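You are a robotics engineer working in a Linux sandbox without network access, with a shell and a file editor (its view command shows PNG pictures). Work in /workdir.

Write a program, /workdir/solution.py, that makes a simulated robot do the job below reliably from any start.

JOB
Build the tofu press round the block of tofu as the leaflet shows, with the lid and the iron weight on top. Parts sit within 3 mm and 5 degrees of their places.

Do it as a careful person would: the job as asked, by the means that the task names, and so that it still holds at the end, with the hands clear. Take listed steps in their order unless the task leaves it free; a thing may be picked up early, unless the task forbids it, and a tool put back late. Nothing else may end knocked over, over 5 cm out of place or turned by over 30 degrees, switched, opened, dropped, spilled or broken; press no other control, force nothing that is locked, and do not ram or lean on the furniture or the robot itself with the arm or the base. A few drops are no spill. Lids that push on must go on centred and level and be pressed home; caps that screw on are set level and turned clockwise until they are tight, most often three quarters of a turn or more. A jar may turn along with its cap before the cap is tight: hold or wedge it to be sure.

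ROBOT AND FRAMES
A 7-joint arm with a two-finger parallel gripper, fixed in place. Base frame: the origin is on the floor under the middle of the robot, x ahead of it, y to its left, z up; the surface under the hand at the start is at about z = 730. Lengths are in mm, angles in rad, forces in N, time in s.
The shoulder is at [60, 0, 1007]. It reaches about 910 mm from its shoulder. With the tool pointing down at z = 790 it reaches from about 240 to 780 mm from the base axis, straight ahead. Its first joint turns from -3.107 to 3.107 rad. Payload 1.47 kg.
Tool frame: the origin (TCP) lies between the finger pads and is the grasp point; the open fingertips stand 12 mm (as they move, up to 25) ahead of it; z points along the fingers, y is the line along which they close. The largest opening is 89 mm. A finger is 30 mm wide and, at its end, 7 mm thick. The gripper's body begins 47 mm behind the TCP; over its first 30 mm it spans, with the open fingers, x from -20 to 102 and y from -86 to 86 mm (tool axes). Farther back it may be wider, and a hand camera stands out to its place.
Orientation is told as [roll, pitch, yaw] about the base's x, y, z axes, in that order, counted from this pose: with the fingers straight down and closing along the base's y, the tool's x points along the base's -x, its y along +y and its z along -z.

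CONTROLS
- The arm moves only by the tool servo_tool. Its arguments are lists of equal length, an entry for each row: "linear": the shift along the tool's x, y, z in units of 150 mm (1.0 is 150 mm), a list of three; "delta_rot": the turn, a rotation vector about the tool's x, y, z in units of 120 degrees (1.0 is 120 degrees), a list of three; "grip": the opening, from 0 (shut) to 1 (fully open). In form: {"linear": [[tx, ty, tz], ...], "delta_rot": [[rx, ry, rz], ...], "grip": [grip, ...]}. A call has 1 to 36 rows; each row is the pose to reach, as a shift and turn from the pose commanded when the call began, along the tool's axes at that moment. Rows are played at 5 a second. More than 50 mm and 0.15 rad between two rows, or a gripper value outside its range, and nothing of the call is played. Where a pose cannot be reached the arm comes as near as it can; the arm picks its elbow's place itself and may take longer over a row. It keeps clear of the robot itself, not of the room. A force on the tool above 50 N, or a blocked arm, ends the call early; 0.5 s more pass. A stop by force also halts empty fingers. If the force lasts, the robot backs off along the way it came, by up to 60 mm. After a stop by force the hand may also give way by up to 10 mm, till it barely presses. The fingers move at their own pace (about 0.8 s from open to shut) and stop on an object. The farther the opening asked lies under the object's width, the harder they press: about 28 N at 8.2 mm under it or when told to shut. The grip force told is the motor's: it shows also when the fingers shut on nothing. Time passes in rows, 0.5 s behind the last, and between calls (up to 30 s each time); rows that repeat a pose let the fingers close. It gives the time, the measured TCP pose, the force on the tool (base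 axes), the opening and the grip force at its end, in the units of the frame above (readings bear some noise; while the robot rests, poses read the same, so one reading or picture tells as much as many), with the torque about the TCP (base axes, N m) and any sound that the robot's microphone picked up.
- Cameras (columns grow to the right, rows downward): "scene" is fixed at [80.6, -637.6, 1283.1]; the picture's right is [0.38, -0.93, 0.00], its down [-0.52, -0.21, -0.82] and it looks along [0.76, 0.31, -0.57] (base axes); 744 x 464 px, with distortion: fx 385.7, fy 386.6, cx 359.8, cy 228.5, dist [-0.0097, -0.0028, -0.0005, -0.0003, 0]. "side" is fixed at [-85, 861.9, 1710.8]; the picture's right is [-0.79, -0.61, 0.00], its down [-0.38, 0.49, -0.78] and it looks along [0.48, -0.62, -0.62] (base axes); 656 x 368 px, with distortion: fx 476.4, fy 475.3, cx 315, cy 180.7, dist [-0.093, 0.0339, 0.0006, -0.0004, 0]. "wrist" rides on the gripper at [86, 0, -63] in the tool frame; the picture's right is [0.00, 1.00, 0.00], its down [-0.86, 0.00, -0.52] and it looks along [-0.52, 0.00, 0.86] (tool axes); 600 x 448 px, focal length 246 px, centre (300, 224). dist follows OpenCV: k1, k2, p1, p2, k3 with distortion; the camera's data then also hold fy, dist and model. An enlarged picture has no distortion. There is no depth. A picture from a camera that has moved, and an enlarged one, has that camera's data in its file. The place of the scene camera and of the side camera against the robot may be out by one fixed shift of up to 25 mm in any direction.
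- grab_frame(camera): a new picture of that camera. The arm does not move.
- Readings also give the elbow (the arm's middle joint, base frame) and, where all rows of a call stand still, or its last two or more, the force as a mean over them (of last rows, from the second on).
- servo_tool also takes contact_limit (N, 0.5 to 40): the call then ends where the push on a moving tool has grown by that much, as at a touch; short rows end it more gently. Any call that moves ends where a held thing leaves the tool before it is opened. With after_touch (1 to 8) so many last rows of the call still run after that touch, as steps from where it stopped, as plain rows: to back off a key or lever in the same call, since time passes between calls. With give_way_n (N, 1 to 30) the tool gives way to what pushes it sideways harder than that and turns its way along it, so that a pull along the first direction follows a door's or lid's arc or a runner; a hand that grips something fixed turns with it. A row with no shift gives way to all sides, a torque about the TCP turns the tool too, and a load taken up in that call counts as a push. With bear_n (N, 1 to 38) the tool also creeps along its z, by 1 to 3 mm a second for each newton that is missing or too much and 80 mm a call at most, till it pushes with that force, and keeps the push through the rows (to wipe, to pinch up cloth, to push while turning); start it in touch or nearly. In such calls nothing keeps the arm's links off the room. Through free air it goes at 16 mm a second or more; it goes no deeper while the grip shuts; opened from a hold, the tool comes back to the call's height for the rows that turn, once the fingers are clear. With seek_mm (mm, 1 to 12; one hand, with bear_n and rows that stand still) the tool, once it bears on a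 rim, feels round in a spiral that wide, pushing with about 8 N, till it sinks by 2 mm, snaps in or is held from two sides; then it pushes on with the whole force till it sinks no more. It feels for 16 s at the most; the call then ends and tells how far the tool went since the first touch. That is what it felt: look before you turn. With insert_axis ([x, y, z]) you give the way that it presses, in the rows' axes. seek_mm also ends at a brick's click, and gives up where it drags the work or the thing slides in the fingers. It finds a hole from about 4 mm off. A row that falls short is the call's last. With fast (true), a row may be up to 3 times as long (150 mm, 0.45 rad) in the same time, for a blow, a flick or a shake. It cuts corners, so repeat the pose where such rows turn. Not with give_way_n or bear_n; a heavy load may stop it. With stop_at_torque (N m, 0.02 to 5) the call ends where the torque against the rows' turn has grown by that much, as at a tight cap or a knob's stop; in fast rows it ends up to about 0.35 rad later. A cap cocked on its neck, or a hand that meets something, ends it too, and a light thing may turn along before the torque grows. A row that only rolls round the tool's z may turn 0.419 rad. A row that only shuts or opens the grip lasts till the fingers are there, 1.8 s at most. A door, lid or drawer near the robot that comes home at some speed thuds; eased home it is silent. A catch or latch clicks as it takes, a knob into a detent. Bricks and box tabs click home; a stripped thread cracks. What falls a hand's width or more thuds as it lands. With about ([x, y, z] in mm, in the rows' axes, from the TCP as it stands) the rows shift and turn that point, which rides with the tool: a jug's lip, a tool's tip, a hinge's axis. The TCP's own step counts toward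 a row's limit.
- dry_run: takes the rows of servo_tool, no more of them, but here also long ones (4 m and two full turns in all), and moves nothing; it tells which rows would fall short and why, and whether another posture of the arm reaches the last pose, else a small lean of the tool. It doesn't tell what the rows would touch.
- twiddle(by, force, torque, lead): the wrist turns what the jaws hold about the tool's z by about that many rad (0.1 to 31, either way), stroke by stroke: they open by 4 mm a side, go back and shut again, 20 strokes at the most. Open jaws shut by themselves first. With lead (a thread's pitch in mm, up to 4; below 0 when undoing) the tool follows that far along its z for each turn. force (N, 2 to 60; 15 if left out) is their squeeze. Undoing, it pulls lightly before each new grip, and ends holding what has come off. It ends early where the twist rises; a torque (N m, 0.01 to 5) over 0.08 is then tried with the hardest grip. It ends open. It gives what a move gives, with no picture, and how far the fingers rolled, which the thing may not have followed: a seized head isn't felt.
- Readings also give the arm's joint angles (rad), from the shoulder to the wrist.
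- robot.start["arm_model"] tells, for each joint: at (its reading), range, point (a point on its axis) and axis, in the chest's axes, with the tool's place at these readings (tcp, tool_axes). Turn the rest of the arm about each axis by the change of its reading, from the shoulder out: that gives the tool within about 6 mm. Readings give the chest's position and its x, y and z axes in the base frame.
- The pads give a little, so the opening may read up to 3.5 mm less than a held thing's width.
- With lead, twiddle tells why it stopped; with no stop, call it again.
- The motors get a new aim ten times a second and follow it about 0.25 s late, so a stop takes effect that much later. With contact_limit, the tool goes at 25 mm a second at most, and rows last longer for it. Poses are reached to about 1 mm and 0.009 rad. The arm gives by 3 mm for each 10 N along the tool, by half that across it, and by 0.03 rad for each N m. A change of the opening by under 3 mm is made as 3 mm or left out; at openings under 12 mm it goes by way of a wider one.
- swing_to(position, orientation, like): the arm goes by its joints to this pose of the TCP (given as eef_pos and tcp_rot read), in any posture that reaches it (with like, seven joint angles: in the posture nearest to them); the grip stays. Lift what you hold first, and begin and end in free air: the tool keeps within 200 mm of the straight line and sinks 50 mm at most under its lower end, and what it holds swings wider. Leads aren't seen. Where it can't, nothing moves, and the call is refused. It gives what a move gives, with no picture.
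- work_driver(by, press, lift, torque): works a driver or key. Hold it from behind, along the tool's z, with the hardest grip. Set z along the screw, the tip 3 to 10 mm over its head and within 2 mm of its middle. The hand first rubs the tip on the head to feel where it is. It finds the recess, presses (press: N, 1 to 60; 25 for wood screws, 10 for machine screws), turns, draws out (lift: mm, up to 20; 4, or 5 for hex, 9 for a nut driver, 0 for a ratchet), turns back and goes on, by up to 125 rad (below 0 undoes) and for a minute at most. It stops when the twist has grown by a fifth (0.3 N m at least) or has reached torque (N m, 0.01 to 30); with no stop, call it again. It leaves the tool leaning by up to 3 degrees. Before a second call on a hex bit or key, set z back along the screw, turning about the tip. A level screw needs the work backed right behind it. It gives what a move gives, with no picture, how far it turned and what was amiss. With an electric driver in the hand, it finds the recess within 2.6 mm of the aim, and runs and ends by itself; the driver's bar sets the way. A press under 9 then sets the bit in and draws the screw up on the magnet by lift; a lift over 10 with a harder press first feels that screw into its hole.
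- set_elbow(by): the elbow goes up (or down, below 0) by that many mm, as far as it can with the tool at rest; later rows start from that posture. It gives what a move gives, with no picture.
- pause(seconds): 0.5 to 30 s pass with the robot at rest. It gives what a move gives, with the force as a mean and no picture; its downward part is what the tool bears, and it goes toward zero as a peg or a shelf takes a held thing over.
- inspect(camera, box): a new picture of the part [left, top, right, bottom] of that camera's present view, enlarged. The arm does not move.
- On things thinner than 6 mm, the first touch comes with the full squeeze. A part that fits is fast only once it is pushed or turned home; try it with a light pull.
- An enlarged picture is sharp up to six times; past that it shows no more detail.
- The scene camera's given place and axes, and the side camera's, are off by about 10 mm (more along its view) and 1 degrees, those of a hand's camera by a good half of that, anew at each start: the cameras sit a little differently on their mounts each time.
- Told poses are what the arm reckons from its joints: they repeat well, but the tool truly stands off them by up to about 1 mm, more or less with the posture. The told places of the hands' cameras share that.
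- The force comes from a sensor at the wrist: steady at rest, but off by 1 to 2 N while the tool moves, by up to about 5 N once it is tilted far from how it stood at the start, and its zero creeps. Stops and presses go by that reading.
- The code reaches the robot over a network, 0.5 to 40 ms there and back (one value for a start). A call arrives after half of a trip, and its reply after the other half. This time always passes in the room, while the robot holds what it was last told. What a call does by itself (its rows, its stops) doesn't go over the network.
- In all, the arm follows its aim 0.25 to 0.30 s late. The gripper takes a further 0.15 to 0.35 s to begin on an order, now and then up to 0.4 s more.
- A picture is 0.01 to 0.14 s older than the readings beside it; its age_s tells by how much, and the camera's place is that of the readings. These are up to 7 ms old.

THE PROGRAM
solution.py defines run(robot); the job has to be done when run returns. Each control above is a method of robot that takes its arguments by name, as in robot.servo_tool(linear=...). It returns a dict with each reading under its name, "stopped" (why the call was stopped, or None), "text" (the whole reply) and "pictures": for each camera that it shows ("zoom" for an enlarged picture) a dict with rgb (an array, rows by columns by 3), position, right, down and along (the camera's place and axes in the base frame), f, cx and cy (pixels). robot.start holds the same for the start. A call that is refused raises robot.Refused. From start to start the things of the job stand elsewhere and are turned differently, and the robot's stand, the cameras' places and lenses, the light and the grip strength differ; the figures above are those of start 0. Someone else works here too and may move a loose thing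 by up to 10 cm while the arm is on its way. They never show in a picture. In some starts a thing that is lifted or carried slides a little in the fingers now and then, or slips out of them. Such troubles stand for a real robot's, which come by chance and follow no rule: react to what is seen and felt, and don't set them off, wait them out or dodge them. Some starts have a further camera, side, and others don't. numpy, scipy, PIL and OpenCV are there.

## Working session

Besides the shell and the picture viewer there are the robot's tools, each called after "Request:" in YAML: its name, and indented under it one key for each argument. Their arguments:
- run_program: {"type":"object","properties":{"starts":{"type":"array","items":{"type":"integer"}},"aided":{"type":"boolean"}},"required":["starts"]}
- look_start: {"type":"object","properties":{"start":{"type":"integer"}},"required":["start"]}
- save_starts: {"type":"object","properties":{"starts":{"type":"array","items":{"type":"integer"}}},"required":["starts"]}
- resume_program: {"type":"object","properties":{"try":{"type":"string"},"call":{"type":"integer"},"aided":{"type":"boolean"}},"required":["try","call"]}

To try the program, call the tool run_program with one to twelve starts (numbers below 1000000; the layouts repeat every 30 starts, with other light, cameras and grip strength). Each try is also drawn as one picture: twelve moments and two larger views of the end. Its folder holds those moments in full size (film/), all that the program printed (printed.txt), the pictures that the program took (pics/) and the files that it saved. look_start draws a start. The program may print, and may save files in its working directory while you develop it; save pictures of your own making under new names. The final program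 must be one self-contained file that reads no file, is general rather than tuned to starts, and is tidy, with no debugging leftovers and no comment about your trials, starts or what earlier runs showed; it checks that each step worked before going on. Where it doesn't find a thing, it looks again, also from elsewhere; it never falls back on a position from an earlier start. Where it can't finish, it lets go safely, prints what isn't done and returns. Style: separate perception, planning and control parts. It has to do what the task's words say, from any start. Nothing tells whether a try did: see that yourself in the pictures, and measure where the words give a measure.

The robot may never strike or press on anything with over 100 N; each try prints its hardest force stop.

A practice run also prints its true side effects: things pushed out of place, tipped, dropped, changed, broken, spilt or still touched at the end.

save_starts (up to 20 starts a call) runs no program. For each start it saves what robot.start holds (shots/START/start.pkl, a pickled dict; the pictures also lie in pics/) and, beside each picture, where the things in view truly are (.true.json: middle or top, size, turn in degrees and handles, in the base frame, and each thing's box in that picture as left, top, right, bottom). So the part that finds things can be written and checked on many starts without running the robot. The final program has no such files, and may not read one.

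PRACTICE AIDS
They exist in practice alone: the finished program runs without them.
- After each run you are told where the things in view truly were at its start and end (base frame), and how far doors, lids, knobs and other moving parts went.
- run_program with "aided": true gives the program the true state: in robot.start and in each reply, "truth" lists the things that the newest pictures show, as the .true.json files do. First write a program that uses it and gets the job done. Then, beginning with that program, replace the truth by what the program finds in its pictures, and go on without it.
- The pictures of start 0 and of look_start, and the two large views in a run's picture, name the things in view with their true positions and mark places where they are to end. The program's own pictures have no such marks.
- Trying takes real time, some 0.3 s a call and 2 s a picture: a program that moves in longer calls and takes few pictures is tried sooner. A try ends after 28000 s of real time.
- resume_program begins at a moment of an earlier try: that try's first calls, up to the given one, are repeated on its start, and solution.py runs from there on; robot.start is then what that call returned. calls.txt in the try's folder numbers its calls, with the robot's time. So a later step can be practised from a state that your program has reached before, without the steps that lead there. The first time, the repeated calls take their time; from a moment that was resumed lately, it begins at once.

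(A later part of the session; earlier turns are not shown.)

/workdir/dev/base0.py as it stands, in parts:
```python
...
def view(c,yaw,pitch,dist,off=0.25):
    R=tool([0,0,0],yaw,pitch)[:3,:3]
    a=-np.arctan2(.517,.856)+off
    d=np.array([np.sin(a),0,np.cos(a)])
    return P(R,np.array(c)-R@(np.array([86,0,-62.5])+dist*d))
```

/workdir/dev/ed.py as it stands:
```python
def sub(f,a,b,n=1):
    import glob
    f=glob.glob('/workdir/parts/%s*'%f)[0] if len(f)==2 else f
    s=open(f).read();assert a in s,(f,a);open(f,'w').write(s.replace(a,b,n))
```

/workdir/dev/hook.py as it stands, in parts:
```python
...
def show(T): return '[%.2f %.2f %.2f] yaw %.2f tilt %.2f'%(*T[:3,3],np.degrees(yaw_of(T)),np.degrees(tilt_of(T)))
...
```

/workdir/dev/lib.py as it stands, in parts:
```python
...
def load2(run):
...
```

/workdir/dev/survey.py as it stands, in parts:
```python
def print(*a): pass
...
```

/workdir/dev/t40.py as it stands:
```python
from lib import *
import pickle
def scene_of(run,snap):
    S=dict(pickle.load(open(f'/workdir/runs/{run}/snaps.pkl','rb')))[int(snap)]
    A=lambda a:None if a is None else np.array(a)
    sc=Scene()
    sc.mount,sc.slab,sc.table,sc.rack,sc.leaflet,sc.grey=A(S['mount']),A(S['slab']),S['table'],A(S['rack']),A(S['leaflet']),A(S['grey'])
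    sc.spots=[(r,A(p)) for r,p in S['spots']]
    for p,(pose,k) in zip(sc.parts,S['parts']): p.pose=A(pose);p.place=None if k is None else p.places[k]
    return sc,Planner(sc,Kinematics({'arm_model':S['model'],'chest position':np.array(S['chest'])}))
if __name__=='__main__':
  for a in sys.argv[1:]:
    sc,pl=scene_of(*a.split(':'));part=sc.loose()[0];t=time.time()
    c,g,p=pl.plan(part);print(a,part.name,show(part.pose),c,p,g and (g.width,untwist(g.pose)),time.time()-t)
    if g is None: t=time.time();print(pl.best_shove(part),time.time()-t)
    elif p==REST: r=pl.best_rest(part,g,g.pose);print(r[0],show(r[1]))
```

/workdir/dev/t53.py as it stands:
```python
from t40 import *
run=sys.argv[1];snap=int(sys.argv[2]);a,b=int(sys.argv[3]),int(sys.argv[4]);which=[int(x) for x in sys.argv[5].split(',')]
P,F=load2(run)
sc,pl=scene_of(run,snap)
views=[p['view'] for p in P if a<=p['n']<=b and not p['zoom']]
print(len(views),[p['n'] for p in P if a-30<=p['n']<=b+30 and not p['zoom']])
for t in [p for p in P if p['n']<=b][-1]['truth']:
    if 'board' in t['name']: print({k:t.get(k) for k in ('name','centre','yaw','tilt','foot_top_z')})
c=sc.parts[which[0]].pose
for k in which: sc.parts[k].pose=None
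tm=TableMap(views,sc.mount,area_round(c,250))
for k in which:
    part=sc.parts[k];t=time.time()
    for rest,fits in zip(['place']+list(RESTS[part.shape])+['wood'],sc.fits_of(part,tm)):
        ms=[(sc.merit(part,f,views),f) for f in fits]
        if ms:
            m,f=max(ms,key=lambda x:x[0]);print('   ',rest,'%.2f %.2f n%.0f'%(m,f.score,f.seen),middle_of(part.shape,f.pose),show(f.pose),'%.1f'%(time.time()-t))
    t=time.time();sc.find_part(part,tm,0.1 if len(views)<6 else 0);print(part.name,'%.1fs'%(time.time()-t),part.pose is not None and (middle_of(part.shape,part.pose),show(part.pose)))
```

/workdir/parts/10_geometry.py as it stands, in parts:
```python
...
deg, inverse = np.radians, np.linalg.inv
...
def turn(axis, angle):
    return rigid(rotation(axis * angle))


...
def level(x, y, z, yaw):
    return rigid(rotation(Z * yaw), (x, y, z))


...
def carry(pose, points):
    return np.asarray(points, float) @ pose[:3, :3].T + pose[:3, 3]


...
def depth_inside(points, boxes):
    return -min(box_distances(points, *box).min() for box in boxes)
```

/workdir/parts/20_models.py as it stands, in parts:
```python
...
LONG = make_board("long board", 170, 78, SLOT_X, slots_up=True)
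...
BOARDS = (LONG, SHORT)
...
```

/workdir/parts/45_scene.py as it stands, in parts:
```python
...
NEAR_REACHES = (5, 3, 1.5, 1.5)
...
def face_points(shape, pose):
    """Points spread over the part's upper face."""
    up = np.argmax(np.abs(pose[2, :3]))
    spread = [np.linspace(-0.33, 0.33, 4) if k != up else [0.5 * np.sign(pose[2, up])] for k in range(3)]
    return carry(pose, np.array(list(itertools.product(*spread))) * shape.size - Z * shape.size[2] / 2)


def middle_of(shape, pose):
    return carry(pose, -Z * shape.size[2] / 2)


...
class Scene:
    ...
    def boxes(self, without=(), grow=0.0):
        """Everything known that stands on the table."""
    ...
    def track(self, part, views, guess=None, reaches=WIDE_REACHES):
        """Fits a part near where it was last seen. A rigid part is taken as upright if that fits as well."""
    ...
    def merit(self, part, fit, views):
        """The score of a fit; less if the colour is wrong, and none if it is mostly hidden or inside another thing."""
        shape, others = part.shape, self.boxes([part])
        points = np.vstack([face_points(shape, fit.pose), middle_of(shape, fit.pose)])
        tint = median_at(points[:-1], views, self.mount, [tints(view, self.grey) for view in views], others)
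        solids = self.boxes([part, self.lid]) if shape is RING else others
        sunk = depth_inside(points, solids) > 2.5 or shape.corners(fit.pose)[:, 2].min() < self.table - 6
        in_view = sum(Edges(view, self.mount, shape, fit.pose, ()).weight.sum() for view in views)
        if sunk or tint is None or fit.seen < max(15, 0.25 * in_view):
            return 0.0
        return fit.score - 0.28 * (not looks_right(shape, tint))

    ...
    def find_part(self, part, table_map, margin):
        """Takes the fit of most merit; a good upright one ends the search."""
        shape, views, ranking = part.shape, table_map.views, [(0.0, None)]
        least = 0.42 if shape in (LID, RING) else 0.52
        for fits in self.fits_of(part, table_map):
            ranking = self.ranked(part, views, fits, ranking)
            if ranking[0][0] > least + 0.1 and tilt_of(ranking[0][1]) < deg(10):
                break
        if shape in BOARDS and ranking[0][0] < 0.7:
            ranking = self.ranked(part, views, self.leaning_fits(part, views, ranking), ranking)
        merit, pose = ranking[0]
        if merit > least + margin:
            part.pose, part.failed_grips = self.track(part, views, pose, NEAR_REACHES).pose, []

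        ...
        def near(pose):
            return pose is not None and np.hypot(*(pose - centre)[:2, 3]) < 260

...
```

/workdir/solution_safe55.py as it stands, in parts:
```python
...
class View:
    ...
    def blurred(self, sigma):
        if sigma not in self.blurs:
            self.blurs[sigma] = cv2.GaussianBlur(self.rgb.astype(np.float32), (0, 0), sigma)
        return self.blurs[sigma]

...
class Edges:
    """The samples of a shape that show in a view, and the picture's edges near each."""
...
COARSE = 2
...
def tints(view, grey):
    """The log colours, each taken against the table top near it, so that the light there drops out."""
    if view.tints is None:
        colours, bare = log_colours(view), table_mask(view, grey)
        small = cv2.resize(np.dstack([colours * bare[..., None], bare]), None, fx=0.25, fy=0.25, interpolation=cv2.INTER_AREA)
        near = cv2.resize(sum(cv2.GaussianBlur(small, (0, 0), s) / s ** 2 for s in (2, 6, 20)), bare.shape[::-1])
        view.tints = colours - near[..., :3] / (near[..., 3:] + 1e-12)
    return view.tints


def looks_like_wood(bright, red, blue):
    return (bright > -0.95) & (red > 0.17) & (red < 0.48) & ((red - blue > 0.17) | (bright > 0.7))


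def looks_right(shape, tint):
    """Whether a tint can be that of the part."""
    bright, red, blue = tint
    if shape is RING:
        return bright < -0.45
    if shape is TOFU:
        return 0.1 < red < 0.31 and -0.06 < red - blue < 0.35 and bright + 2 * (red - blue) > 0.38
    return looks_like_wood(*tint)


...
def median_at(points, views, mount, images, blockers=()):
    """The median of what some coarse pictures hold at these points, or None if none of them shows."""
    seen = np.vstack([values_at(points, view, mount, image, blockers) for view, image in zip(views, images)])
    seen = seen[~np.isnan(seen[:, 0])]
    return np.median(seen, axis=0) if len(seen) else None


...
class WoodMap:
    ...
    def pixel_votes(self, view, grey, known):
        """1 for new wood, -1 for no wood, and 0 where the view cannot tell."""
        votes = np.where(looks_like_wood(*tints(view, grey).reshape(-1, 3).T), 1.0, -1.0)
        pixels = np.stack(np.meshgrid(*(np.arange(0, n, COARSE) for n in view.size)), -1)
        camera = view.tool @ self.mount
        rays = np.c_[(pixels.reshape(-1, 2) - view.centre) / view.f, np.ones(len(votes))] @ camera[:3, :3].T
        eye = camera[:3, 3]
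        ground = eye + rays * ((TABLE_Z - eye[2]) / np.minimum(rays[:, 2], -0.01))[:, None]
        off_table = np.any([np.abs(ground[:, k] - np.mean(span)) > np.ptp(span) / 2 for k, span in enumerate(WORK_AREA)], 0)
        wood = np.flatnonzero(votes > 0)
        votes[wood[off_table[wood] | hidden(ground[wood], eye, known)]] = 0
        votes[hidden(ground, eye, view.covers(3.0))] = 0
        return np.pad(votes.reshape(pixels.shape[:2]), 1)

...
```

```bash
cd /workdir; sed -n 40,100p runs/061_start126/log.txt | cut -c1-230; sed -n 130,155p runs/061_start126/log.txt | cut -c1-230
```

```text
> take long board rest w17.6 grasp (-76.20 22.20 -17.50 | -69.28 -69.28 -69.28)(0.00 0.00 0.00 | 0.00 0.00 0.00) spare 29 [668.16 224.58 753.74] yaw -91.03 tilt 89.77
   #14 servo rows 17  t418.5 pos [686.5 300.4 895.7] F [ 0.  -0.2  0.5] w 19.8 gf 0.0   err (-0.67 -0.26 0.52 | 0.16 -0.17 0.08)
  fit71 track long board sc 0.91 n 117 [667.51 224.00 751.98] yaw -90.86 tilt 90.24 d (0.60 -1.75 0.63 | 0.46 0.17 0.31) 
   #17 servo rows 5  t421.4 pos [685.2 300.3 823.9] F [-0.4 -0.2  0.3] w 19.8 gf 0.0   err (-0.24 -0.05 0.29 | 0.07 -0.23 -0.20)
  fit72 track long board sc 0.92 n 108 [667.73 224.48 752.21] yaw -90.93 tilt 90.07 d (-0.49 0.23 -0.21 | -0.16 -0.07 -0.22) 
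  fit73 track long board sc 0.88 n 226 [667.47 224.15 751.91] yaw -90.87 tilt 90.11 d (0.33 -0.30 0.26 | 0.04 0.07 0.15) 
   #20 servo rows 4  t424.1 pos [685.9 299.9 792. ] F [-0.2 -0.4  0.1] w 19.8 gf 0.0   err (0.30 0.33 0.17 | -0.05 -0.10 -0.21)
  fit74 track long board sc 0.89 n 89 [667.40 223.86 751.90] yaw -90.80 tilt 90.53 d (0.29 -0.01 0.07 | 0.42 0.07 0.03) 
  fit75 track long board sc 0.87 n 315 [667.54 224.08 752.09] yaw -90.89 tilt 90.02 d (-0.22 0.19 -0.15 | -0.51 -0.10 -0.06) 
   #23 servo rows 6 {'contact_limit': 3.0} t427.6 pos [686.1 299.9 776.6] F [-0.2 -0.5  0.7] w 19.8 gf 0.3 stopped in row 6: the force on the tool changed by as much as was asked; the commanded pose now lies on the row's line, as 
   #24 servo rows 2  t429.2 pos [686.1 299.8 776.6] F [ 0.2 -0.2  0.4] w 17.6 gf 28.1   err (0.00 0.10 0.00 | -0.06 -0.00 0.57)
   #25 servo rows 9  t431.5 pos [685.2 300.5 876. ] F [-0.1 -0.3 -0.2] w 17.6 gf 28.1   err (-0.91 -0.59 0.46 | 0.06 -0.00 0.46)
   TRUTH long mould board [706.0, 223.0, 854.0] -91.0 tilt 90
  fit76 track_held long board sc 0.82 n 102 [684.13 299.82 862.02] yaw 178.98 tilt 5.92 d (1.79 0.41 1.13 | -0.18 5.90 0.19) 
> set_down long board
   #28 servo rows 17  t436.9 pos [312.3 333.2 846.4] F [ 0.  -0.3 -0.1] w 17.6 gf 28.4   err (1.08 -0.60 0.57 | -0.04 -0.06 0.05)
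   TRUTH long mould board [389.0, 352.0, 822.0] 0.0 tilt 84
  fit77 track_held long board sc 0.76 n 102 [313.64 332.44 832.10] yaw -90.29 tilt 0.56 d (-0.69 0.21 0.74 | -0.37 0.63 0.01) 
   #31 servo rows 15 {'contact_limit': 3.0} t441.8 pos [313.  332.9 785.7] F [-0.1 -0.3  0. ] w 17.6 gf 28.7   err (1.31 -0.00 0.47 | 0.01 0.10 0.31)
   TRUTH long mould board [390.0, 352.0, 762.0] 0.0 tilt 84
  fit78 track_held long board sc 0.79 n 102 [314.03 331.26 770.81] yaw -90.28 tilt 0.07 d (0.07 0.25 -0.07 | -0.37 -0.04 0.03) 
   #34 servo rows 7 {'contact_limit': 3.0} t445.1 pos [312.6 332.7 763.4] F [ 0.  -0.4 -0.2] w 17.6 gf 28.4   err (1.12 -0.35 0.87 | -0.00 0.06 0.29)
   #35 servo rows 21 {'contact_limit': 2.0} t446.5 pos [312.9 333.  762.8] F [-0.3 -0.7  0.5] w 17.6 gf 27.7 stopped in row 5: the force on the tool changed by as much as was asked; the commanded pose now lies on the row's line, a
   #36 servo rows 2  t447.5 pos [312.7 332.7 763.6] F [ 0.  -0.5 -0.4] w 17.6 gf 27.7   err (-0.33 -0.20 -0.27 | 0.00 -0.06 -0.00)
   #37 servo rows 2  t449.0 pos [312.7 332.7 763.6] F [ 0.  -0.3  0.3] w 20.5 gf 0.0   err (-0.33 -0.20 -0.27 | 0.00 -0.06 -0.00)
   #38 servo rows 9 {'contact_limit': 8.0} t451.4 pos [313.5 336.5 793.2] F [ 0.  -0.4  0.2] w 20.5 gf 0.1   err (0.16 0.79 -0.10 | 0.01 -0.06 0.11)
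   #39 servo rows 4  t452.8 pos [312.7 335.2 837.9] F [-0.1 -0.6  0.3] w 20.5 gf 0.0   err (-1.15 -0.20 0.36 | -0.12 -0.04 -0.03)
SNAP 39
> unfold long board
   #40 servo rows 22 {'contact_limit': 10.0} t463.8 pos [ 313.   336.8 1100.7] F [-0.2 -0.6  0. ] w 20.5 gf 0.2   err (0.67 0.14 -0.49 | 0.03 -0.03 -0.02)
   #41 swing rows 0  t466.8 pos [ 327.   351.1 1099.7] F [ 0.  -0.5  0.1] w 20.5 gf 0.2  
   #42 servo rows 24  t472.2 pos [510.5  63.7 942.5] F [ 0.  -0.4  0.4] w 20.5 gf 0.0   err (0.70 -0.03 0.62 | -0.12 0.09 -0.16)
   TRUTH long mould board [389.0, 351.0, 734.0] 0.0 tilt 90
  fit79 track_press press sc 0.84 n 334 [513.43 -1.57 755.14] yaw 1.96 tilt 0.02 d (0.21 0.42 -0.34 | 0.01 -0.01 -0.00) true [513.0, -2.0, 743.0] 2.0 top 756.0
  fit80 track_slab slab sc 0.92 n 77 [513.43 -1.55 755.23] yaw 1.97 tilt 0.01 d (-0.00 0.02 0.08 | -0.01 -0.01 0.00) true [513.0, -2.0, 743.0] 2.0 top 756.0
  fit81 tofu_miss tofu sc 0.95 n 76 [513.42 -1.74 802.11] yaw -178.18 tilt 0.06 d (-0.08 -0.03 -1.04 | -0.01 0.05 0.11) true [513.0, -2.0, 780.0] 2.0 top 804.0
  TOFU [-0.  -0.2  0. ] [0. 0.]
> take long board rest w17.6 grasp (-76.20 25.48 -13.93 | -35.18 -35.18 -84.92)(0.00 0.00 0.00 | 0.00 0.00 0.00) spare 37 [390.00 311.00 733.88] yaw 0.00 tilt 90.00
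   #45 servo rows 31  t491.4 pos [336.5 219.8 982.9] F [ 0.1 -0.5  0.1] w 20.5 gf 0.1   err (0.23 0.13 0.10 | -0.06 0.02 0.08)
   #46 servo rows 11  t494.1 pos [313.1 240.2 844.4] F [-0.1 -0.6  0.3] w 20.5 gf 0.1   err (0.08 -0.19 -0.00 | 0.16 0.13 0.01)
  fit82 track long board sc 0.80 n 219 [389.27 313.18 732.60] yaw -0.35 tilt 89.86 d (-0.73 -1.28 -2.18 | -0.14 -0.35 0.20) 
   #49 servo rows 5  t497.1 pos [313.4 292.7 793.1] F [ 0.3 -0.5  0.1] w 20.5 gf 0.0   err (-0.02 1.17 0.35 | -0.11 0.22 -0.13)
  fit83 track long board sc 0.94 n 154 [389.50 312.72 732.57] yaw -0.24 tilt 90.04 d (0.24 -0.03 0.46 | 0.18 0.10 -0.20) 
  fit84 track long board sc 0.86 n 373 [389.41 312.78 732.77] yaw -0.22 tilt 90.06 d (-0.09 0.20 -0.06 | 0.02 0.02 -0.08) 
   #52 servo rows 4  t499.8 pos [312.9 314.3 770.9] F [ 0.  -0.6  0.1] w 20.5 gf 0.1   err (-0.28 0.14 0.16 | 0.10 -0.22 -0.04)
  fit85 track long board sc 0.94 n 148 [389.58 312.92 732.10] yaw -0.29 tilt 90.03 d (0.17 -0.68 -0.14 | -0.03 -0.06 0.20) 
  fit86 track long board sc 0.87 n 521 [389.49 312.86 732.49] yaw -0.24 tilt 90.07 d (-0.09 0.40 0.06 | 0.05 0.05 -0.13) 
   #55 servo rows 6 {'contact_limit': 3.0} t503.0 pos [313.3 327.1 758.4] F [-0.2 -0.4  1. ] w 20.5 gf 0.1   err (0.10 0.46 -0.27 | 0.09 -0.23 0.00)
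   #56 servo rows 2  t504.6 pos [313.3 327.1 758.4] F [ 0.4 -0.5  0.2] w 17.6 gf 27.7   err (0.08 0.34 -0.21 | 0.07 -0.18 0.00)
   #57 servo rows 10  t507.1 pos [312.7 326.8 878.1] F [-0.1 -0.5 -0.4] w 17.6 gf 27.8   err (0.07 -0.26 -0.62 | 0.10 -0.18 0.08)
   TRUTH long mould board [389.0, 351.0, 854.0] 0.0 tilt 90
  fit87 track_held long board sc 0.91 n 113 [312.84 337.31 866.01] yaw -90.26 tilt 0.39 d (-0.61 -0.32 -0.76 | 0.42 -0.29 -0.08) 
> set_down long board
> unfold long board
   #60 servo rows 19 {'contact_limit': 10.0} t518.0 pos [ 311.9  326.9 1100.9] F [ 0.1 -0.3  0.1] w 0.0 gf 22.0 stopped in row 19: the held thing left the tool; the commanded pose is now the measured one ['heard: thud'] err (0.21 
! Trouble in unfold the long board slipped out of the fingers
! Trouble in set_down the long board slipped out of the fingers
> recover long board
> draw_back long board
   #62 servo rows 2  t520.8 pos [ 311.9  326.9 1100.8] F [ 0.1 -0.4  0.2] w 19.8 gf 0.1   err (-0.07 -0.00 0.07 | 0.00 0.00 -0.00)
   #63 servo rows 10 {'contact_limit': 10.0} t523.4 pos [ 311.9  298.6 1129.6] F [ 0.1 -0.3  0.1] w 19.8 gf 0.1   err (0.37 0.15 -0.30 | 0.00 0.00 -0.00)
> take long board rest w17.6 grasp (-76.20 25.99 -15.10 | -39.04 -39.04 -83.72)(0.00 0.00 0.00 | 0.00 0.00 0.00) spare 33 [377.33 320.41 734.45] yaw -8.63 tilt 89.19
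   #77 servo rows 27  t574.4 pos [323.6 269.2 942.1] F [-0.1 -0.3  0.1] w 19.8 gf 0.1   err (0.43 -0.39 0.88 | 0.05 -0.31 -0.09)
   #78 servo rows 8  t576.6 pos [305.8 287.2 853.5] F [-0.1 -0.6  0.3] w 19.8 gf 0.0   err (-0.32 -0.14 -0.04 | 0.22 0.01 0.15)
  fit156 track long board sc 0.90 n 193 [377.32 321.10 731.86] yaw -8.70 tilt 89.90 d (-0.10 -2.58 -0.72 | 0.71 -0.08 0.70) 
   #81 servo rows 5  t579.5 pos [298.1 316.3 795.9] F [-0.3  0.   0.2] w 19.8 gf 0.1   err (0.20 -0.39 -0.11 | 0.10 0.22 -0.33)
  fit157 track long board sc 0.93 n 155 [377.79 320.93 732.18] yaw -8.55 tilt 90.12 d (0.50 0.32 0.10 | 0.22 0.15 -0.50) 
  fit158 track long board sc 0.90 n 342 [377.46 320.97 732.22] yaw -8.64 tilt 89.97 d (-0.34 0.04 0.01 | -0.15 -0.09 0.21) 
   #84 servo rows 4  t582.3 pos [303.1 336.1 772.3] F [-0.1 -0.3  0.3] w 19.8 gf 0.0   err (0.32 0.99 -0.22 | -0.21 -0.20 0.14)
  fit159 track long board sc 0.91 n 148 [377.69 320.51 732.20] yaw -8.57 tilt 90.05 d (0.30 -0.02 0.41 | 0.08 0.07 -0.11) 
  fit160 track long board sc 0.88 n 492 [377.53 320.77 732.43] yaw -8.58 tilt 90.01 d (-0.20 0.23 -0.23 | -0.04 -0.01 -0.07) 
   #87 servo rows 6 {'contact_limit': 3.0} t585.4 pos [304.  346.8 759. ] F [-0.1 -0.4  0.3] w 19.8 gf 0.0   err (-0.15 0.08 -0.64 | -0.15 -0.01 0.07)
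   #88 servo rows 2  t586.8 pos [304.  346.6 758.9] F [-0.2 -0.7  0.2] w 17.6 gf 27.9   err (-0.33 0.09 -0.53 | -0.11 -0.01 0.05)
   #89 servo rows 10  t589.4 pos [304.  347.4 878.4] F [-0.1 -0.4 -0.2] w 17.6 gf 28.1   err (0.30 -0.03 -0.05 | -0.11 -0.06 0.05)
   TRUTH long mould board [383.0, 359.0, 854.0] -9.0 tilt 90
  fit161 track_held long board sc 0.89 n 111 [305.66 356.76 865.44] yaw -98.62 tilt 0.37 d (-0.08 -0.23 -0.98 | 0.28 -0.21 0.09) 
> set_down long board
> unfold long board
   #92 servo rows 19 {'contact_limit': 10.0} t600.2 pos [ 303.3  346.8 1099.9] F [ 0.  -0.4 -0.4] w 17.6 gf 28.0   err (-0.73 -0.65 -0.07 | 0.06 0.00 -0.01)
   #93 swing rows 0  t601.9 pos [ 316.6  361.5 1099.8] F [-0.3 -0.4 -0.3] w 17.6 gf 28.3  
   #94 servo rows 12  t604.5 pos [335.1 304.7 920.5] F [-0.4 -0.6  0.7] w 0.0 gf 22.3 stopped in row 10: the held thing left the tool; the commanded pose is now the measured one ['heard: thud'] err (-22.01 -8.45 -31.55 | 1.53 8.37
! Trouble in set_down the long board slipped out of the fingers
> recover long board
> draw_back long board
   #96 servo rows 2  t607.3 pos [334.9 304.7 920.3] F [-0.4 -0.6  0.4] w 19.8 gf 0.0   err (0.05 -0.17 0.22 | -0.00 -0.00 0.00)
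   #97 servo rows 11 {'contact_limit': 10.0} t610.0 pos [348.9 326.9 949.9] F [ 0.  -0.4  0.4] w 19.8 gf 0.1   err (0.15 -0.21 0.66 | -0.00 -0.00 0.00)
> take_stock long board
```

```bash
cd /workdir/dev; export PYTHONPATH=$PYTHONPATH:/workdir:/workdir/dev; python3 t53.py 061_start126 72 98 106 1 2>&1 | tail -20; python3 - <<'P'
from t40 import *
sc,pl=scene_of('061_start126',72)
for p in sc.parts: print(p.name,p.place is not None,p.pose is not None and show(p.pose))
print(sc.rack is not None and show(sc.rack), show(sc.slab))
P
```

```text
3 [69, 72, 100, 103, 106, 111, 114, 118, 121, 124, 128]
{'name': 'long mould board', 'centre': [512.0, 34.0, 787.0], 'yaw': -178.0, 'tilt': 0, 'foot_top_z': [748.0, 826.0]}
{'name': 'short mould board', 'centre': [586.0, 227.0, 773.0], 'yaw': -91.0, 'tilt': 0, 'foot_top_z': [738.0, 808.0]}
{'name': 'long mould board', 'centre': [327.0, 229.0, 734.0], 'yaw': -21.0, 'tilt': 90, 'foot_top_z': [730.0, 739.0]}
{'name': 'short mould board', 'centre': [638.0, 226.0, 773.0], 'yaw': -91.0, 'tilt': 0, 'foot_top_z': [738.0, 808.0]}
{'name': 'board holder', 'centre': [664.0, 225.0, 740.0], 'yaw': -91.0, 'tilt': 0, 'foot_top_z': [730.0, 750.0]}
    place -0.19 0.09 n167 [517.398 -38.741 784.748] [517.40 -38.74 823.75] yaw 0.81 tilt 0.01 0.1
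    (0, 8) 0.13 0.13 n534 [548.157 184.519 773.199] [548.15 184.52 812.20] yaw 87.62 tilt 0.01 0.6
    (0, 0) 0.11 0.11 n584 [347.238 269.942 763.347] [347.25 269.97 802.35] yaw 159.62 tilt 0.05 1.1
    (90, 0) 0.40 0.68 n541 [326.905 228.477 735.224] [313.35 192.02 732.31] yaw -20.40 tilt 94.28 1.6
    (90, 20) 0.39 0.67 n541 [326.915 228.464 735.255] [313.37 192.01 732.28] yaw -20.39 tilt 94.38 2.1
    (110, 0) 0.39 0.67 n541 [326.898 228.478 735.347] [313.36 192.03 732.25] yaw -20.38 tilt 94.55 2.6
    (70, 0) 0.40 0.68 n541 [326.908 228.493 735.194] [313.34 192.03 732.54] yaw -20.42 tilt 93.91 3.1
    (0, 24) 0.32 0.32 n483 [565.299 233.889 789.562] [567.50 234.28 828.50] yaw 88.67 tilt 3.29 3.5
    (22, 18) 0.19 0.19 n416 [559.524 230.452 788.395] [544.27 227.37 824.16] yaw -91.11 tilt 23.51 4.1
    (45, 16) 0.28 0.28 n663 [333.22  237.559 763.819] [326.31 213.06 793.37] yaw -21.03 tilt 40.74 4.5
    wood 0.00 0.30 n404 [372.329 197.37  784.069] [336.01 210.12 790.34] yaw 48.22 tilt 80.75 7.5
long board 11.4s False
tofu True [513.42 -1.74 803.23] yaw -178.18 tilt 0.00
long board False [377.33 320.41 734.45] yaw -8.63 tilt 89.19
long board True [512.40 35.03 823.49] yaw -178.04 tilt 0.11
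short board False [638.03 225.82 806.54] yaw -91.06 tilt 0.02
short board False [586.09 227.71 806.31] yaw -91.30 tilt 0.07
lid False [733.21 -27.33 741.12] yaw 86.98 tilt 0.06
ring weight False [743.39 -255.34 756.54] yaw 7.20 tilt 0.02
[664.20 225.29 748.04] yaw -91.16 tilt 0.00 [513.43 -1.55 755.23] yaw 1.97 tilt 0.01
```

```bash
cd /workdir/dev; export PYTHONPATH=$PYTHONPATH:/workdir:/workdir/dev; cat > t60.py <<'P'
from t40 import *
run='061_start126';P,F=load2(run);sc,pl=scene_of(run,72)
pose=level(313.35,192.02,734,deg(-20.4))@turn(X,deg(90))
print(middle_of(LONG,pose))
ims=[]
for p in P:
    if 98<=p['n']<=130 and not p['zoom']:
        v=p['view'];pts=face_points(LONG,pose)
        t=median_at(pts,[v],sc.mount,[tints(v,sc.grey)]);c=median_at(pts,[v],sc.mount,[v.blurred(.8)[::2,::2]])
        print(p['n'],t,c)
        if t is not None: ims.append(v.rgb[...,::-1])
print(sc.grey)
cv2.imwrite('/workdir/pics/sf.png',np.vstack([np.hstack(ims[:2]),np.hstack(ims[2:4])]))
P
python3 t60.py
```

```text
[326.944 228.574 734.   ]
100 [0.329 0.196 0.019] [246.739 247.203 215.704]
103 [0.236 0.205 0.102] [253.959 253.764 244.498]
106 [0.355 0.229 0.057] [254.159 253.821 225.421]
111 [0.223 0.202 0.114] [254.254 254.221 248.338]
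114 [ 0.363  0.236 -0.026] [254.162 254.055 209.664]
118 None None
121 None None
124 [0.355 0.214 0.03 ] [253.929 253.917 221.218]
128 [0.254 0.184 0.055] [253.9   254.033 237.591]
[ 4.813 -0.042 -0.031]
```

View /workdir/pics/sf.png

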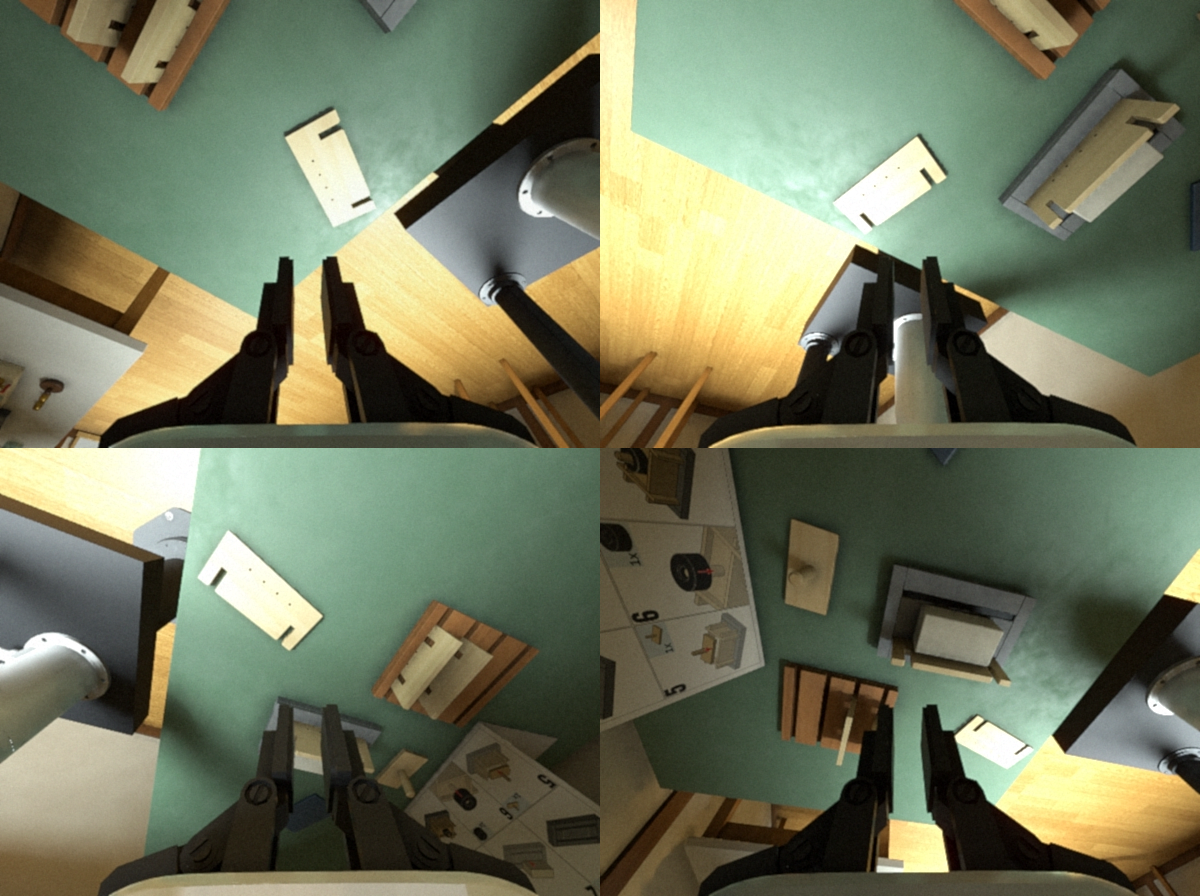

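```bash
cd /workdir; cat parts/10_geometry.py parts/20_models.py; grep -n "track long" runs/061_start126/log.txt | sed -n '1,200p' | awk -F: '$1>395 && $1<406' | cut -c1-200
```

```text
"""Builds the tofu press as its leaflet shows.

Order: tofu on the slab's mark, long boards into the grooves, short boards
across them, lid on the tofu, ring weight over the lid's peg.

Sections: geometry, part models, perception, planning, control, the job.
Lengths are in mm and angles in rad. A pose is a 4 x 4 matrix.
"""
import contextlib
import functools
import itertools

import cv2
import numpy as np
from scipy import ndimage, optimize
from scipy.spatial.transform import Rotation

# =============================================================================
# Geometry
# =============================================================================

X, Y, Z = np.eye(3)
TOOL_DOWN = np.diag([-1.0, 1.0, -1.0])
TABLE_Z = 730.0
deg, inverse = np.radians, np.linalg.inv


def rotation(vector):
    return cv2.Rodrigues(np.asarray(vector, float))[0]


def rotvec(matrix):
    return Rotation.from_matrix(matrix[:3, :3]).as_rotvec()


def rigid(matrix=np.eye(3), place=(0, 0, 0)):
    pose = np.eye(4)
    pose[:3, :3] = matrix
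    pose[:3, 3] = place
    return pose


def shift(x=0.0, y=0.0, z=0.0):
    return rigid(place=(x, y, z))


def turn(axis, angle):
    return rigid(rotation(axis * angle))


def raised(pose, height):
    return shift(z=height) @ pose


def backed(tool, distance):
    return tool @ shift(z=-distance)


def righted(tool, share):
    """The tool turned part of the way toward straight down."""
    return rigid(rotation(share * np.cross(tool[:3, 2], -Z)) @ tool[:3, :3], tool[:3, 3])


def about(point, motion):
    """The motion, made about a point instead of the origin."""
    return shift(*point) @ motion @ shift(*-np.asarray(point, float))


def level(x, y, z, yaw):
    return rigid(rotation(Z * yaw), (x, y, z))


def twist(step):
    return rigid(rotation(step[3:]), step[:3])


def untwist(pose):
    return np.r_[pose[:3, 3], rotvec(pose)]


def carry(pose, points):
    return np.asarray(points, float) @ pose[:3, :3].T + pose[:3, 3]


def unit(vectors):
    vectors = np.asarray(vectors, float)
    return vectors / np.maximum(np.linalg.norm(vectors, axis=-1, keepdims=True), 1e-9)


def dots(a, b):
    return np.sum(a * b, axis=-1)


def wrap(angle):
    return (angle + np.pi) % (2 * np.pi) - np.pi


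def yaw_of(pose):
    return np.arctan2(pose[1, 0], pose[0, 0])


def tilt_of(pose):
    return np.arccos(np.clip(pose[2, 2], -1, 1))


def gap(a, b):
    """Distance and angle between two poses."""
    step = untwist(inverse(a) @ b)
    return np.linalg.norm(step[:3]), np.linalg.norm(step[3:])


def box_distances(points, pose, half):
    """How far each point lies outside a box; below zero inside it."""
    beyond = np.abs((points - pose[:3, 3]) @ pose[:3, :3]) - half
    return np.linalg.norm(np.maximum(beyond, 0), axis=-1) + np.minimum(beyond.max(-1), 0)


def depth_inside(points, boxes):
    return -min(box_distances(points, *box).min() for box in boxes)


# =============================================================================
# Part models: the edges that a camera can see, and the solids that hide them
# =============================================================================

FULL_OPENING = 88.8
THICKNESS = 9.0
GROOVE_Y, GROOVE_DEPTH = 36.5, 8.0
SLOT_X, SLOT_WIDTH, SLOT_DEPTH = 62.5, 9.8, 35.0
SLAB_HEIGHT, TOFU_HEIGHT, LID_THICKNESS, RING_HEIGHT = 26.0, 48.0, 12.0, 30.0
PEG_RADIUS, PEG_HEIGHT, RING_RADIUS = 9.0, 58.0, 28.0
RACK_FLOOR = 8.0
NONE = np.zeros(3)
LEAFLET_UP = np.array([0, np.sin(deg(28)), np.cos(deg(28))])


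class Shape:
    """A rigid part. Its origin is the middle of its top face, x is its long way.

    Each edge sample has a place, a tangent, the normals of the two faces that
    meet there, the direction of its brighter side, a rounding radius, a weight
    for when it is an outline and for when both faces show, and a tone: whether
    the part is brighter (1) or darker (-1) than what lies behind it.
    """

    def __init__(self, name, length, width, height, tone=0):
        self.name = name
        self.size = np.array([length, width, height], float)
        self.thin_way = np.eye(3)[np.argmin(self.size)]
        self.tone = tone
        self.samples = np.zeros((0, 19))
        self.solids = []

    def add(self, points, tangents, first, second, radius, bright, outline, crease):
        count = len(points)
        columns = [np.broadcast_to(c, (count, 3)) for c in (points, tangents, first, second, bright)]
        columns += [np.full((count, 1), c) for c in (radius, outline, crease, self.tone)]
        self.samples = np.vstack([self.samples, np.hstack(columns)])

    def line(self, a, b, first, second, radius=0.0, bright=NONE, outline=1.0, crease=0.0, spacing=4.0):
        a, b = np.array(a, float), np.array(b, float)
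        count = max(2, round(np.linalg.norm(b - a) / spacing))
        points = a + np.outer((np.arange(count) + 0.5) / count, b - a)
        self.add(points, unit(b - a), first, second, radius, bright, outline, crease)

    def mark(self, a, b, bright, weight=1.0, spacing=4.0):
        self.line(a, b, Z, Z, bright=bright, crease=weight, spacing=spacing)

    def rim(self, radius, z, face, outward=1, bright=0, outline=1.0, crease=0.0, spacing=3.0):
        angles = np.linspace(0, 2 * np.pi, round(2 * np.pi * radius / spacing), endpoint=False)
        radial = np.c_[np.cos(angles), np.sin(angles), 0 * angles]
        self.add(radial * radius + Z * z, np.cross(Z, radial), face, radial * outward,
                 0.0, radial * bright, outline, crease)

    def barrel(self, radius, low, high, weight=1.0):
        for sx, sy in itertools.product((-1, 1), repeat=2):
            self.line(Z * low, Z * high, X * sx, Y * sy, radius, outline=weight)

    def solid(self, low, high):
        low, high = np.array(low, float), np.array(high, float)
        self.solids.append((shift(*(low + high) / 2), (high - low) / 2))

    def block(self, radius, crease=0.0, foot=1.0):
        """The twelve edges and the solid of the part's bounding box."""
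        half, middle = self.size / 2, -Z * self.size[2] / 2
        axes = np.eye(3)
        for i, j, k in ((0, 1, 2), (1, 0, 2), (2, 0, 1)):
            for sj, sk in itertools.product((-1, 1), repeat=2):
                centre = middle + axes[j] * sj * (half[j] - radius) + axes[k] * sk * (half[k] - radius)
                run = axes[i] * (half[i] - radius - 1)
                at_foot = k == 2 and sk < 0
                self.line(centre - run, centre + run, axes[j] * sj, axes[k] * sk, radius,
                          outline=foot if at_foot else 1.0, crease=crease)
        self.solid(middle - half, middle + half)
        return self

    def boxes(self, pose, grow=0.0):
        return [(pose @ place, half + grow) for place, half in self.solids]

    def corners(self, pose):
        signs = np.array(list(itertools.product((-1, 1), repeat=3)))
        return np.vstack([carry(place, signs * half) for place, half in self.boxes(pose)])

    def lying(self, attitude, height=0.0):
        """The pose of the part, turned like `attitude`, with its middle over the origin and its lowest corner at a height."""
        pose = rigid(attitude[:3, :3]) @ shift(z=self.size[2] / 2)
        return raised(pose, height - self.corners(pose)[:, 2].min())


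def make_slab():
    slab = Shape("slab", 210, 140, SLAB_HEIGHT).block(radius=2.0, foot=0.3)
    slab.samples[:, 16] *= 0.3
    for s in (-1, 1):
        for inner in (-1, 1):
            slab.mark((-50, s * 26 + 0.9 * inner, 0), (50, s * 26 + 0.9 * inner, 0), -Y * inner)
            slab.mark((s * 53 + 0.9 * inner, -23, 0), (s * 53 + 0.9 * inner, 23, 0), -X * inner, spacing=2.5)
            wall = s * GROOVE_Y + inner * 4.8
            slab.mark((-83, wall, -1.2), (83, wall, -1.2), Y * inner, 0.5)
        for y in (-GROOVE_Y, GROOVE_Y):
            slab.mark((s * 85.3, y - 3.5, -1.2), (s * 85.3, y + 3.5, -1.2), X * s, 0.5, spacing=2.0)
    return slab


def make_board(name, length, height, slot_x, slots_up):
    board = Shape(name, length, THICKNESS, height, tone=1)
    board.slot_x, board.slots_up = slot_x, slots_up
    end, face, bevel = length / 2, THICKNESS / 2, 2.0
    near, far = slot_x - SLOT_WIDTH / 2, slot_x + SLOT_WIDTH / 2
    out, mouth, back = (Z, 0.0, -height) if slots_up else (-Z, -height, 0.0)
    floor, throat = mouth - SLOT_DEPTH * out[2], mouth - bevel * out[2]

    def across(x, z, first, second, crease):
        board.line((x, 1 - face, z), (x, face - 1, z), first, second, crease=crease, spacing=1.0)

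    for s in (-1, 1):
        y = s * face
        for a, b in ((-end, -far - bevel), (bevel - near, near - bevel), (far + bevel, end)):
            board.line((a + 1, y, mouth), (b - 1, y, mouth), out, Y * s, crease=0.6 * slots_up)
        for e in (-1, 1):
            board.line((e * (near + 1), y, floor), (e * (far - 1), y, floor), out, Y * s, crease=0.3)
        board.line((1 - end, y, back), (end - 1, y, back), -out, Y * s, crease=0.6 * (not slots_up))
        across(s * end, 0, Z, X * s, 0.6)
        across(s * end, -height, -Z, X * s, 0.0)
        for e in (-1, 1):
            board.line((e * end, y, -1), (e * end, y, 1 - height), X * e, Y * s, crease=0.3)
        for x, side in ((s * near, s), (s * far, -s)):
            slope = unit(X * side + out)
            across(x - side * bevel, mouth, out, slope, 0.4)
            across(x, throat, slope, X * side, 0.6)
            for e in (-1, 1):
                board.line((x, e * face, throat), (x, e * face, floor + 2 * out[2]), X * side, Y * e, crease=0.3)
    for a, b in ((-end, -far), (-near, near), (far, end)):
        board.solid((a, -face, min(throat, back)), (b, face, max(throat, back)))
        board.solid((a + bevel * (a > -end), -face, -height), (b - bevel * (b < end), face, 0))
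    board.solid((-end, -face, min(floor, back)), (end, face, max(floor, back)))
    x, _, z = board.samples[:, :3].T
    board.slots = Shape(name, *board.size)
    board.slots.samples = board.samples[(np.abs(np.abs(x) - slot_x) < SLOT_WIDTH / 2 + bevel + 0.1) & (z != back)]
    board.slots.solids = board.solids
    return board


def make_tofu(width=56.0):
    return Shape("tofu", 110, width, TOFU_HEIGHT, tone=1).block(radius=3.0, foot=0.7)


def make_lid():
    lid = Shape("lid", 113, 61, LID_THICKNESS, tone=1).block(radius=1.5, crease=0.0, foot=0.5)
    lid.tone = 0
    lid.barrel(PEG_RADIUS, 3, PEG_HEIGHT - 4, 0.5)
    lid.rim(PEG_RADIUS, PEG_HEIGHT - 2.5, Z, outline=0.5, crease=0.3, spacing=2.0)
    lid.rim(PEG_RADIUS - 2.5, PEG_HEIGHT, Z, outline=0.5, crease=0.3, spacing=2.0)
    lid.solid((-PEG_RADIUS + 1, -PEG_RADIUS + 1, 0), (PEG_RADIUS - 1, PEG_RADIUS - 1, PEG_HEIGHT - 2.5))
    return lid


def make_ring():
    ring = Shape("ring weight", 2 * RING_RADIUS, 2 * RING_RADIUS, RING_HEIGHT, tone=-1)
    ring.rim(RING_RADIUS, -1.0, Z, crease=0.3)
    ring.rim(RING_RADIUS, 1.0 - RING_HEIGHT, -Z, outline=0.4)
    ring.barrel(RING_RADIUS, 2 - RING_HEIGHT, -2, 0.6)
    ring.rim(12.0, 0.0, Z, outward=-1, bright=1, outline=0.3, crease=0.3)
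    ring.solid((-20, -20, -RING_HEIGHT), (20, 20, 0))
    return ring


def make_leaflet():
    """A sheet that leans back; its origin is the middle of its lower edge."""
    leaflet = Shape("leaflet", 420, 193, 0, tone=1)
    leaflet.line((-208, 0, 2), (208, 0, 2), Z, Z, bright=Y, crease=1.0, spacing=8.0)
    for s in (-1, 1):
        foot = np.array([s * 210, 0, 2])
        leaflet.line(foot, foot + 200 * LEAFLET_UP, Z, Z, bright=-X * s, crease=1.0, spacing=8.0)
    return leaflet


def joined(name, size, members):
    """One shape out of several (shape, pose) pairs."""
    whole = Shape(name, *size)
    for shape, pose in members:
        samples = shape.samples.copy()
        samples[:, :15] = (samples[:, :15].reshape(-1, 5, 3) @ pose[:3, :3].T).reshape(-1, 15)
        samples[:, :3] += pose[:3, 3]
        whole.samples = np.vstack([whole.samples, samples])
        whole.solids += shape.boxes(pose)
    return whole


SLAB = make_slab()
TOFU = make_tofu()
LONG = make_board("long board", 170, 78, SLOT_X, slots_up=True)
SHORT = make_board("short board", 122, 70, GROOVE_Y, slots_up=False)
LID = make_lid()
RING = make_ring()
RACK = Shape("rack", 180, 200, 20, tone=1).block(radius=0.5, foot=0.5)
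RACK_PLACES = [(board, shift(0, y, RACK_FLOOR + board.size[2] - RACK.size[2]))
               for board, y in ((LONG, 78), (LONG, 26), (SHORT, -26), (SHORT, -78))]
LEAFLET = make_leaflet()
BOARDS = (LONG, SHORT)


def fingertip(opening):
    """How far the fingertips stand ahead of the TCP: they swing on 55 mm links."""
    return np.sqrt(55.0 ** 2 - (35.5 - (FULL_OPENING - opening) / 2) ** 2) - 30.0


def finger_boxes(tool, opening, grow=0.0):
    """The fingers as boxes, which grow everywhere but at the pads."""
    tip, boxes = fingertip(opening), []
    for s in (-1, 1):
        for near, far, inner, outer in ((0, 14, 0, 7), (14, 42, 0, 14), (42, 90, 4, 34)):
            centre = (0, s * (opening + inner + outer + grow) / 2, tip - (near + far) / 2)
            half = (15 + grow, (outer - inner + grow) / 2, (far - near) / 2 + grow)
            boxes.append((tool @ shift(*centre), np.array(half)))
    return boxes

404:  fit483 track long board sc 0.38 n 219 [511.61 34.83 822.96] yaw 179.95 tilt 6.85 d (0.32 -0.41 -0.40 | 0.52 3.98 -2.45) 
```

```bash
cd /workdir; export PYTHONPATH=$PYTHONPATH:/workdir:/workdir/dev; cp -r parts parts_bak63; cat dev/ed.py; python3 - <<'P'
from ed import sub
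sub('35','''    """The log colours, each taken against the table top near it, so that the light there drops out."""''','''    """The log colours, each taken against the table top near it so that the light drops out; and where glare hides them."""''')
sub('35','''        view.tints = colours - near[..., :3] / (near[..., 3:] + 1e-12)''','''        glare = view.blurred(0.8)[::COARSE, ::COARSE, 0] > 244
        view.tints = np.dstack([colours - near[..., :3] / (near[..., 3:] + 1e-12), glare])''')
sub('35','''def looks_like_wood(bright, red, blue):
    return (bright > -0.95) & (red > 0.17) & (red < 0.48) & ((red - blue > 0.17) | (bright > 0.7))''','''def looks_like_wood(bright, red, blue, glare):
    tinged = (bright > -0.95) & (red > 0.17) & (red < 0.48) & ((red - blue > 0.17) | (bright > 0.7))
    return tinged | ((glare > 0.4) & (bright > 0.1))''')
sub('35','''    bright, red, blue = tint
''','''    bright, red, blue, glare = tint
''')
sub('35','''        return 0.1 < red < 0.31 and -0.06 < red - blue < 0.35 and bright + 2 * (red - blue) > 0.38''','''        return glare > 0.4 or (0.1 < red < 0.31 and -0.06 < red - blue < 0.35 and bright + 2 * (red - blue) > 0.38)''')
sub('40','tints(view, grey).reshape(-1, 3).T','tints(view, grey).reshape(-1, 4).T')
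sub('45','''def middle_of(shape, pose):''','''def core_points(shape, pose):
    """Points spread over the plane that halves the part's thickness."""
    spread = [[0.0] if thin else (-0.22, 0.0, 0.22) for thin in shape.thin_way]
    return carry(pose, np.array(list(itertools.product(*spread))) * shape.size - Z * shape.size[2] / 2)


def middle_of(shape, pose):''')
sub('45','''        in_view = sum(Edges(view, self.mount, shape, fit.pose, ()).weight.sum() for view in views)
        if sunk or tint is None or fit.seen < max(15, 0.25 * in_view):''','''        doubles = [box for other in self.parts if other is not part and other.pose is not None and other.shape in BOARDS
                   for box in other.shape.boxes(other.pose, 2.0)]
        doubled = doubles and sum(depth_inside(point, doubles) > 0 for point in core_points(shape, fit.pose)) >= 3
        in_view = sum(Edges(view, self.mount, shape, fit.pose, ()).weight.sum() for view in views)
        if sunk or doubled or tint is None or fit.seen < max(15, 0.25 * in_view):''')
sub('45','''            part.pose, part.failed_grips = self.track(part, views, pose, NEAR_REACHES).pose, []''','''            fit = self.track(part, views, pose, NEAR_REACHES)
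            if self.merit(part, fit, views) > least - 0.06:
                part.pose, part.failed_grips = fit.pose, []''')
P
cd dev; python3 t53.py 061_start126 72 98 106 1 2>&1 | tail -4;python3 t53.py 061_start126 72 108 128 1 2>&1 | tail -12; grep -n "tints\|looks_like\|looks_right" ../parts/*.py
```

```text
def sub(f,a,b,n=1):
    import glob
    f=glob.glob('/workdir/parts/%s*'%f)[0] if len(f)==2 else f
    s=open(f).read();assert a in s,(f,a);open(f,'w').write(s.replace(a,b,n))
    (22, 18) 0.19 0.19 n416 [559.524 230.452 788.395] [544.27 227.37 824.16] yaw -91.11 tilt 23.51 3.7
    (45, 16) 0.28 0.28 n663 [333.22  237.559 763.819] [326.31 213.06 793.37] yaw -21.03 tilt 40.74 4.1
    wood 0.67 0.67 n541 [326.902 228.492 735.308] [313.35 192.04 732.34] yaw -20.39 tilt 94.37 6.9
long board 11.5s (array([326.924, 228.477, 735.262]), '[313.37 192.03 732.31] yaw -20.40 tilt 94.34')
    place -0.09 0.19 n412 [515.826 -40.304 784.329] [515.86 -40.31 823.33] yaw 1.46 tilt 0.06 0.2
    (0, 8) 0.12 0.12 n588 [380.928 244.917 774.406] [380.93 244.95 813.41] yaw 160.96 tilt 0.05 0.9
    (0, 0) 0.13 0.13 n586 [378.592 247.543 769.312] [378.63 247.56 808.31] yaw 159.57 tilt 0.06 1.6
    (90, 0) 0.48 0.48 n607 [327.196 228.452 733.034] [313.62 191.89 733.07] yaw -20.38 tilt 89.94 2.2
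    (90, 20) 0.25 0.25 n601 [341.847 235.304 754.077] [328.26 199.36 747.41] yaw -20.62 tilt 99.84 2.8
    (110, 0) 0.45 0.45 n607 [327.709 228.201 736.966] [314.35 191.82 732.60] yaw -20.22 tilt 96.42 3.6
    (70, 0) 0.24 0.24 n640 [337.061 226.288 747.104] [324.88 192.06 761.29] yaw -20.14 tilt 68.67 4.2
    (0, 24) 0.20 0.20 n539 [360.075 257.857 787.074] [360.45 255.10 825.97] yaw 158.28 tilt 4.09 4.9
    (22, 18) 0.23 0.23 n386 [602.042 225.846 779.552] [586.68 227.06 815.38] yaw -91.08 tilt 23.27 5.6
    (45, 16) 0.17 0.17 n602 [341.981 236.802 769.745] [335.57 214.92 801.39] yaw -20.04 tilt 35.78 6.2
    wood 0.48 0.48 n606 [327.64  228.828 737.038] [314.12 192.25 736.27] yaw 159.66 tilt 91.13 11.8
long board 10.1s False
../parts/30_fit.py:23:        self.tints = None
../parts/35_colour.py:20:def tints(view, grey):
../parts/35_colour.py:22:    if view.tints is None:
../parts/35_colour.py:27:        view.tints = np.dstack([colours - near[..., :3] / (near[..., 3:] + 1e-12), glare])
../parts/35_colour.py:28:    return view.tints
../parts/35_colour.py:31:def looks_like_wood(bright, red, blue, glare):
../parts/35_colour.py:36:def looks_right(shape, tint):
../parts/35_colour.py:43:    return looks_like_wood(*tint)
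../parts/40_find.py:131:        votes = np.where(looks_like_wood(*tints(view, grey).reshape(-1, 4).T), 1.0, -1.0)
../parts/45_scene.py:292:        tint = median_at(points[:-1], views, self.mount, [tints(view, self.grey) for view in views], others)
../parts/45_scene.py:301:        return fit.score - 0.28 * (not looks_right(shape, tint))
```

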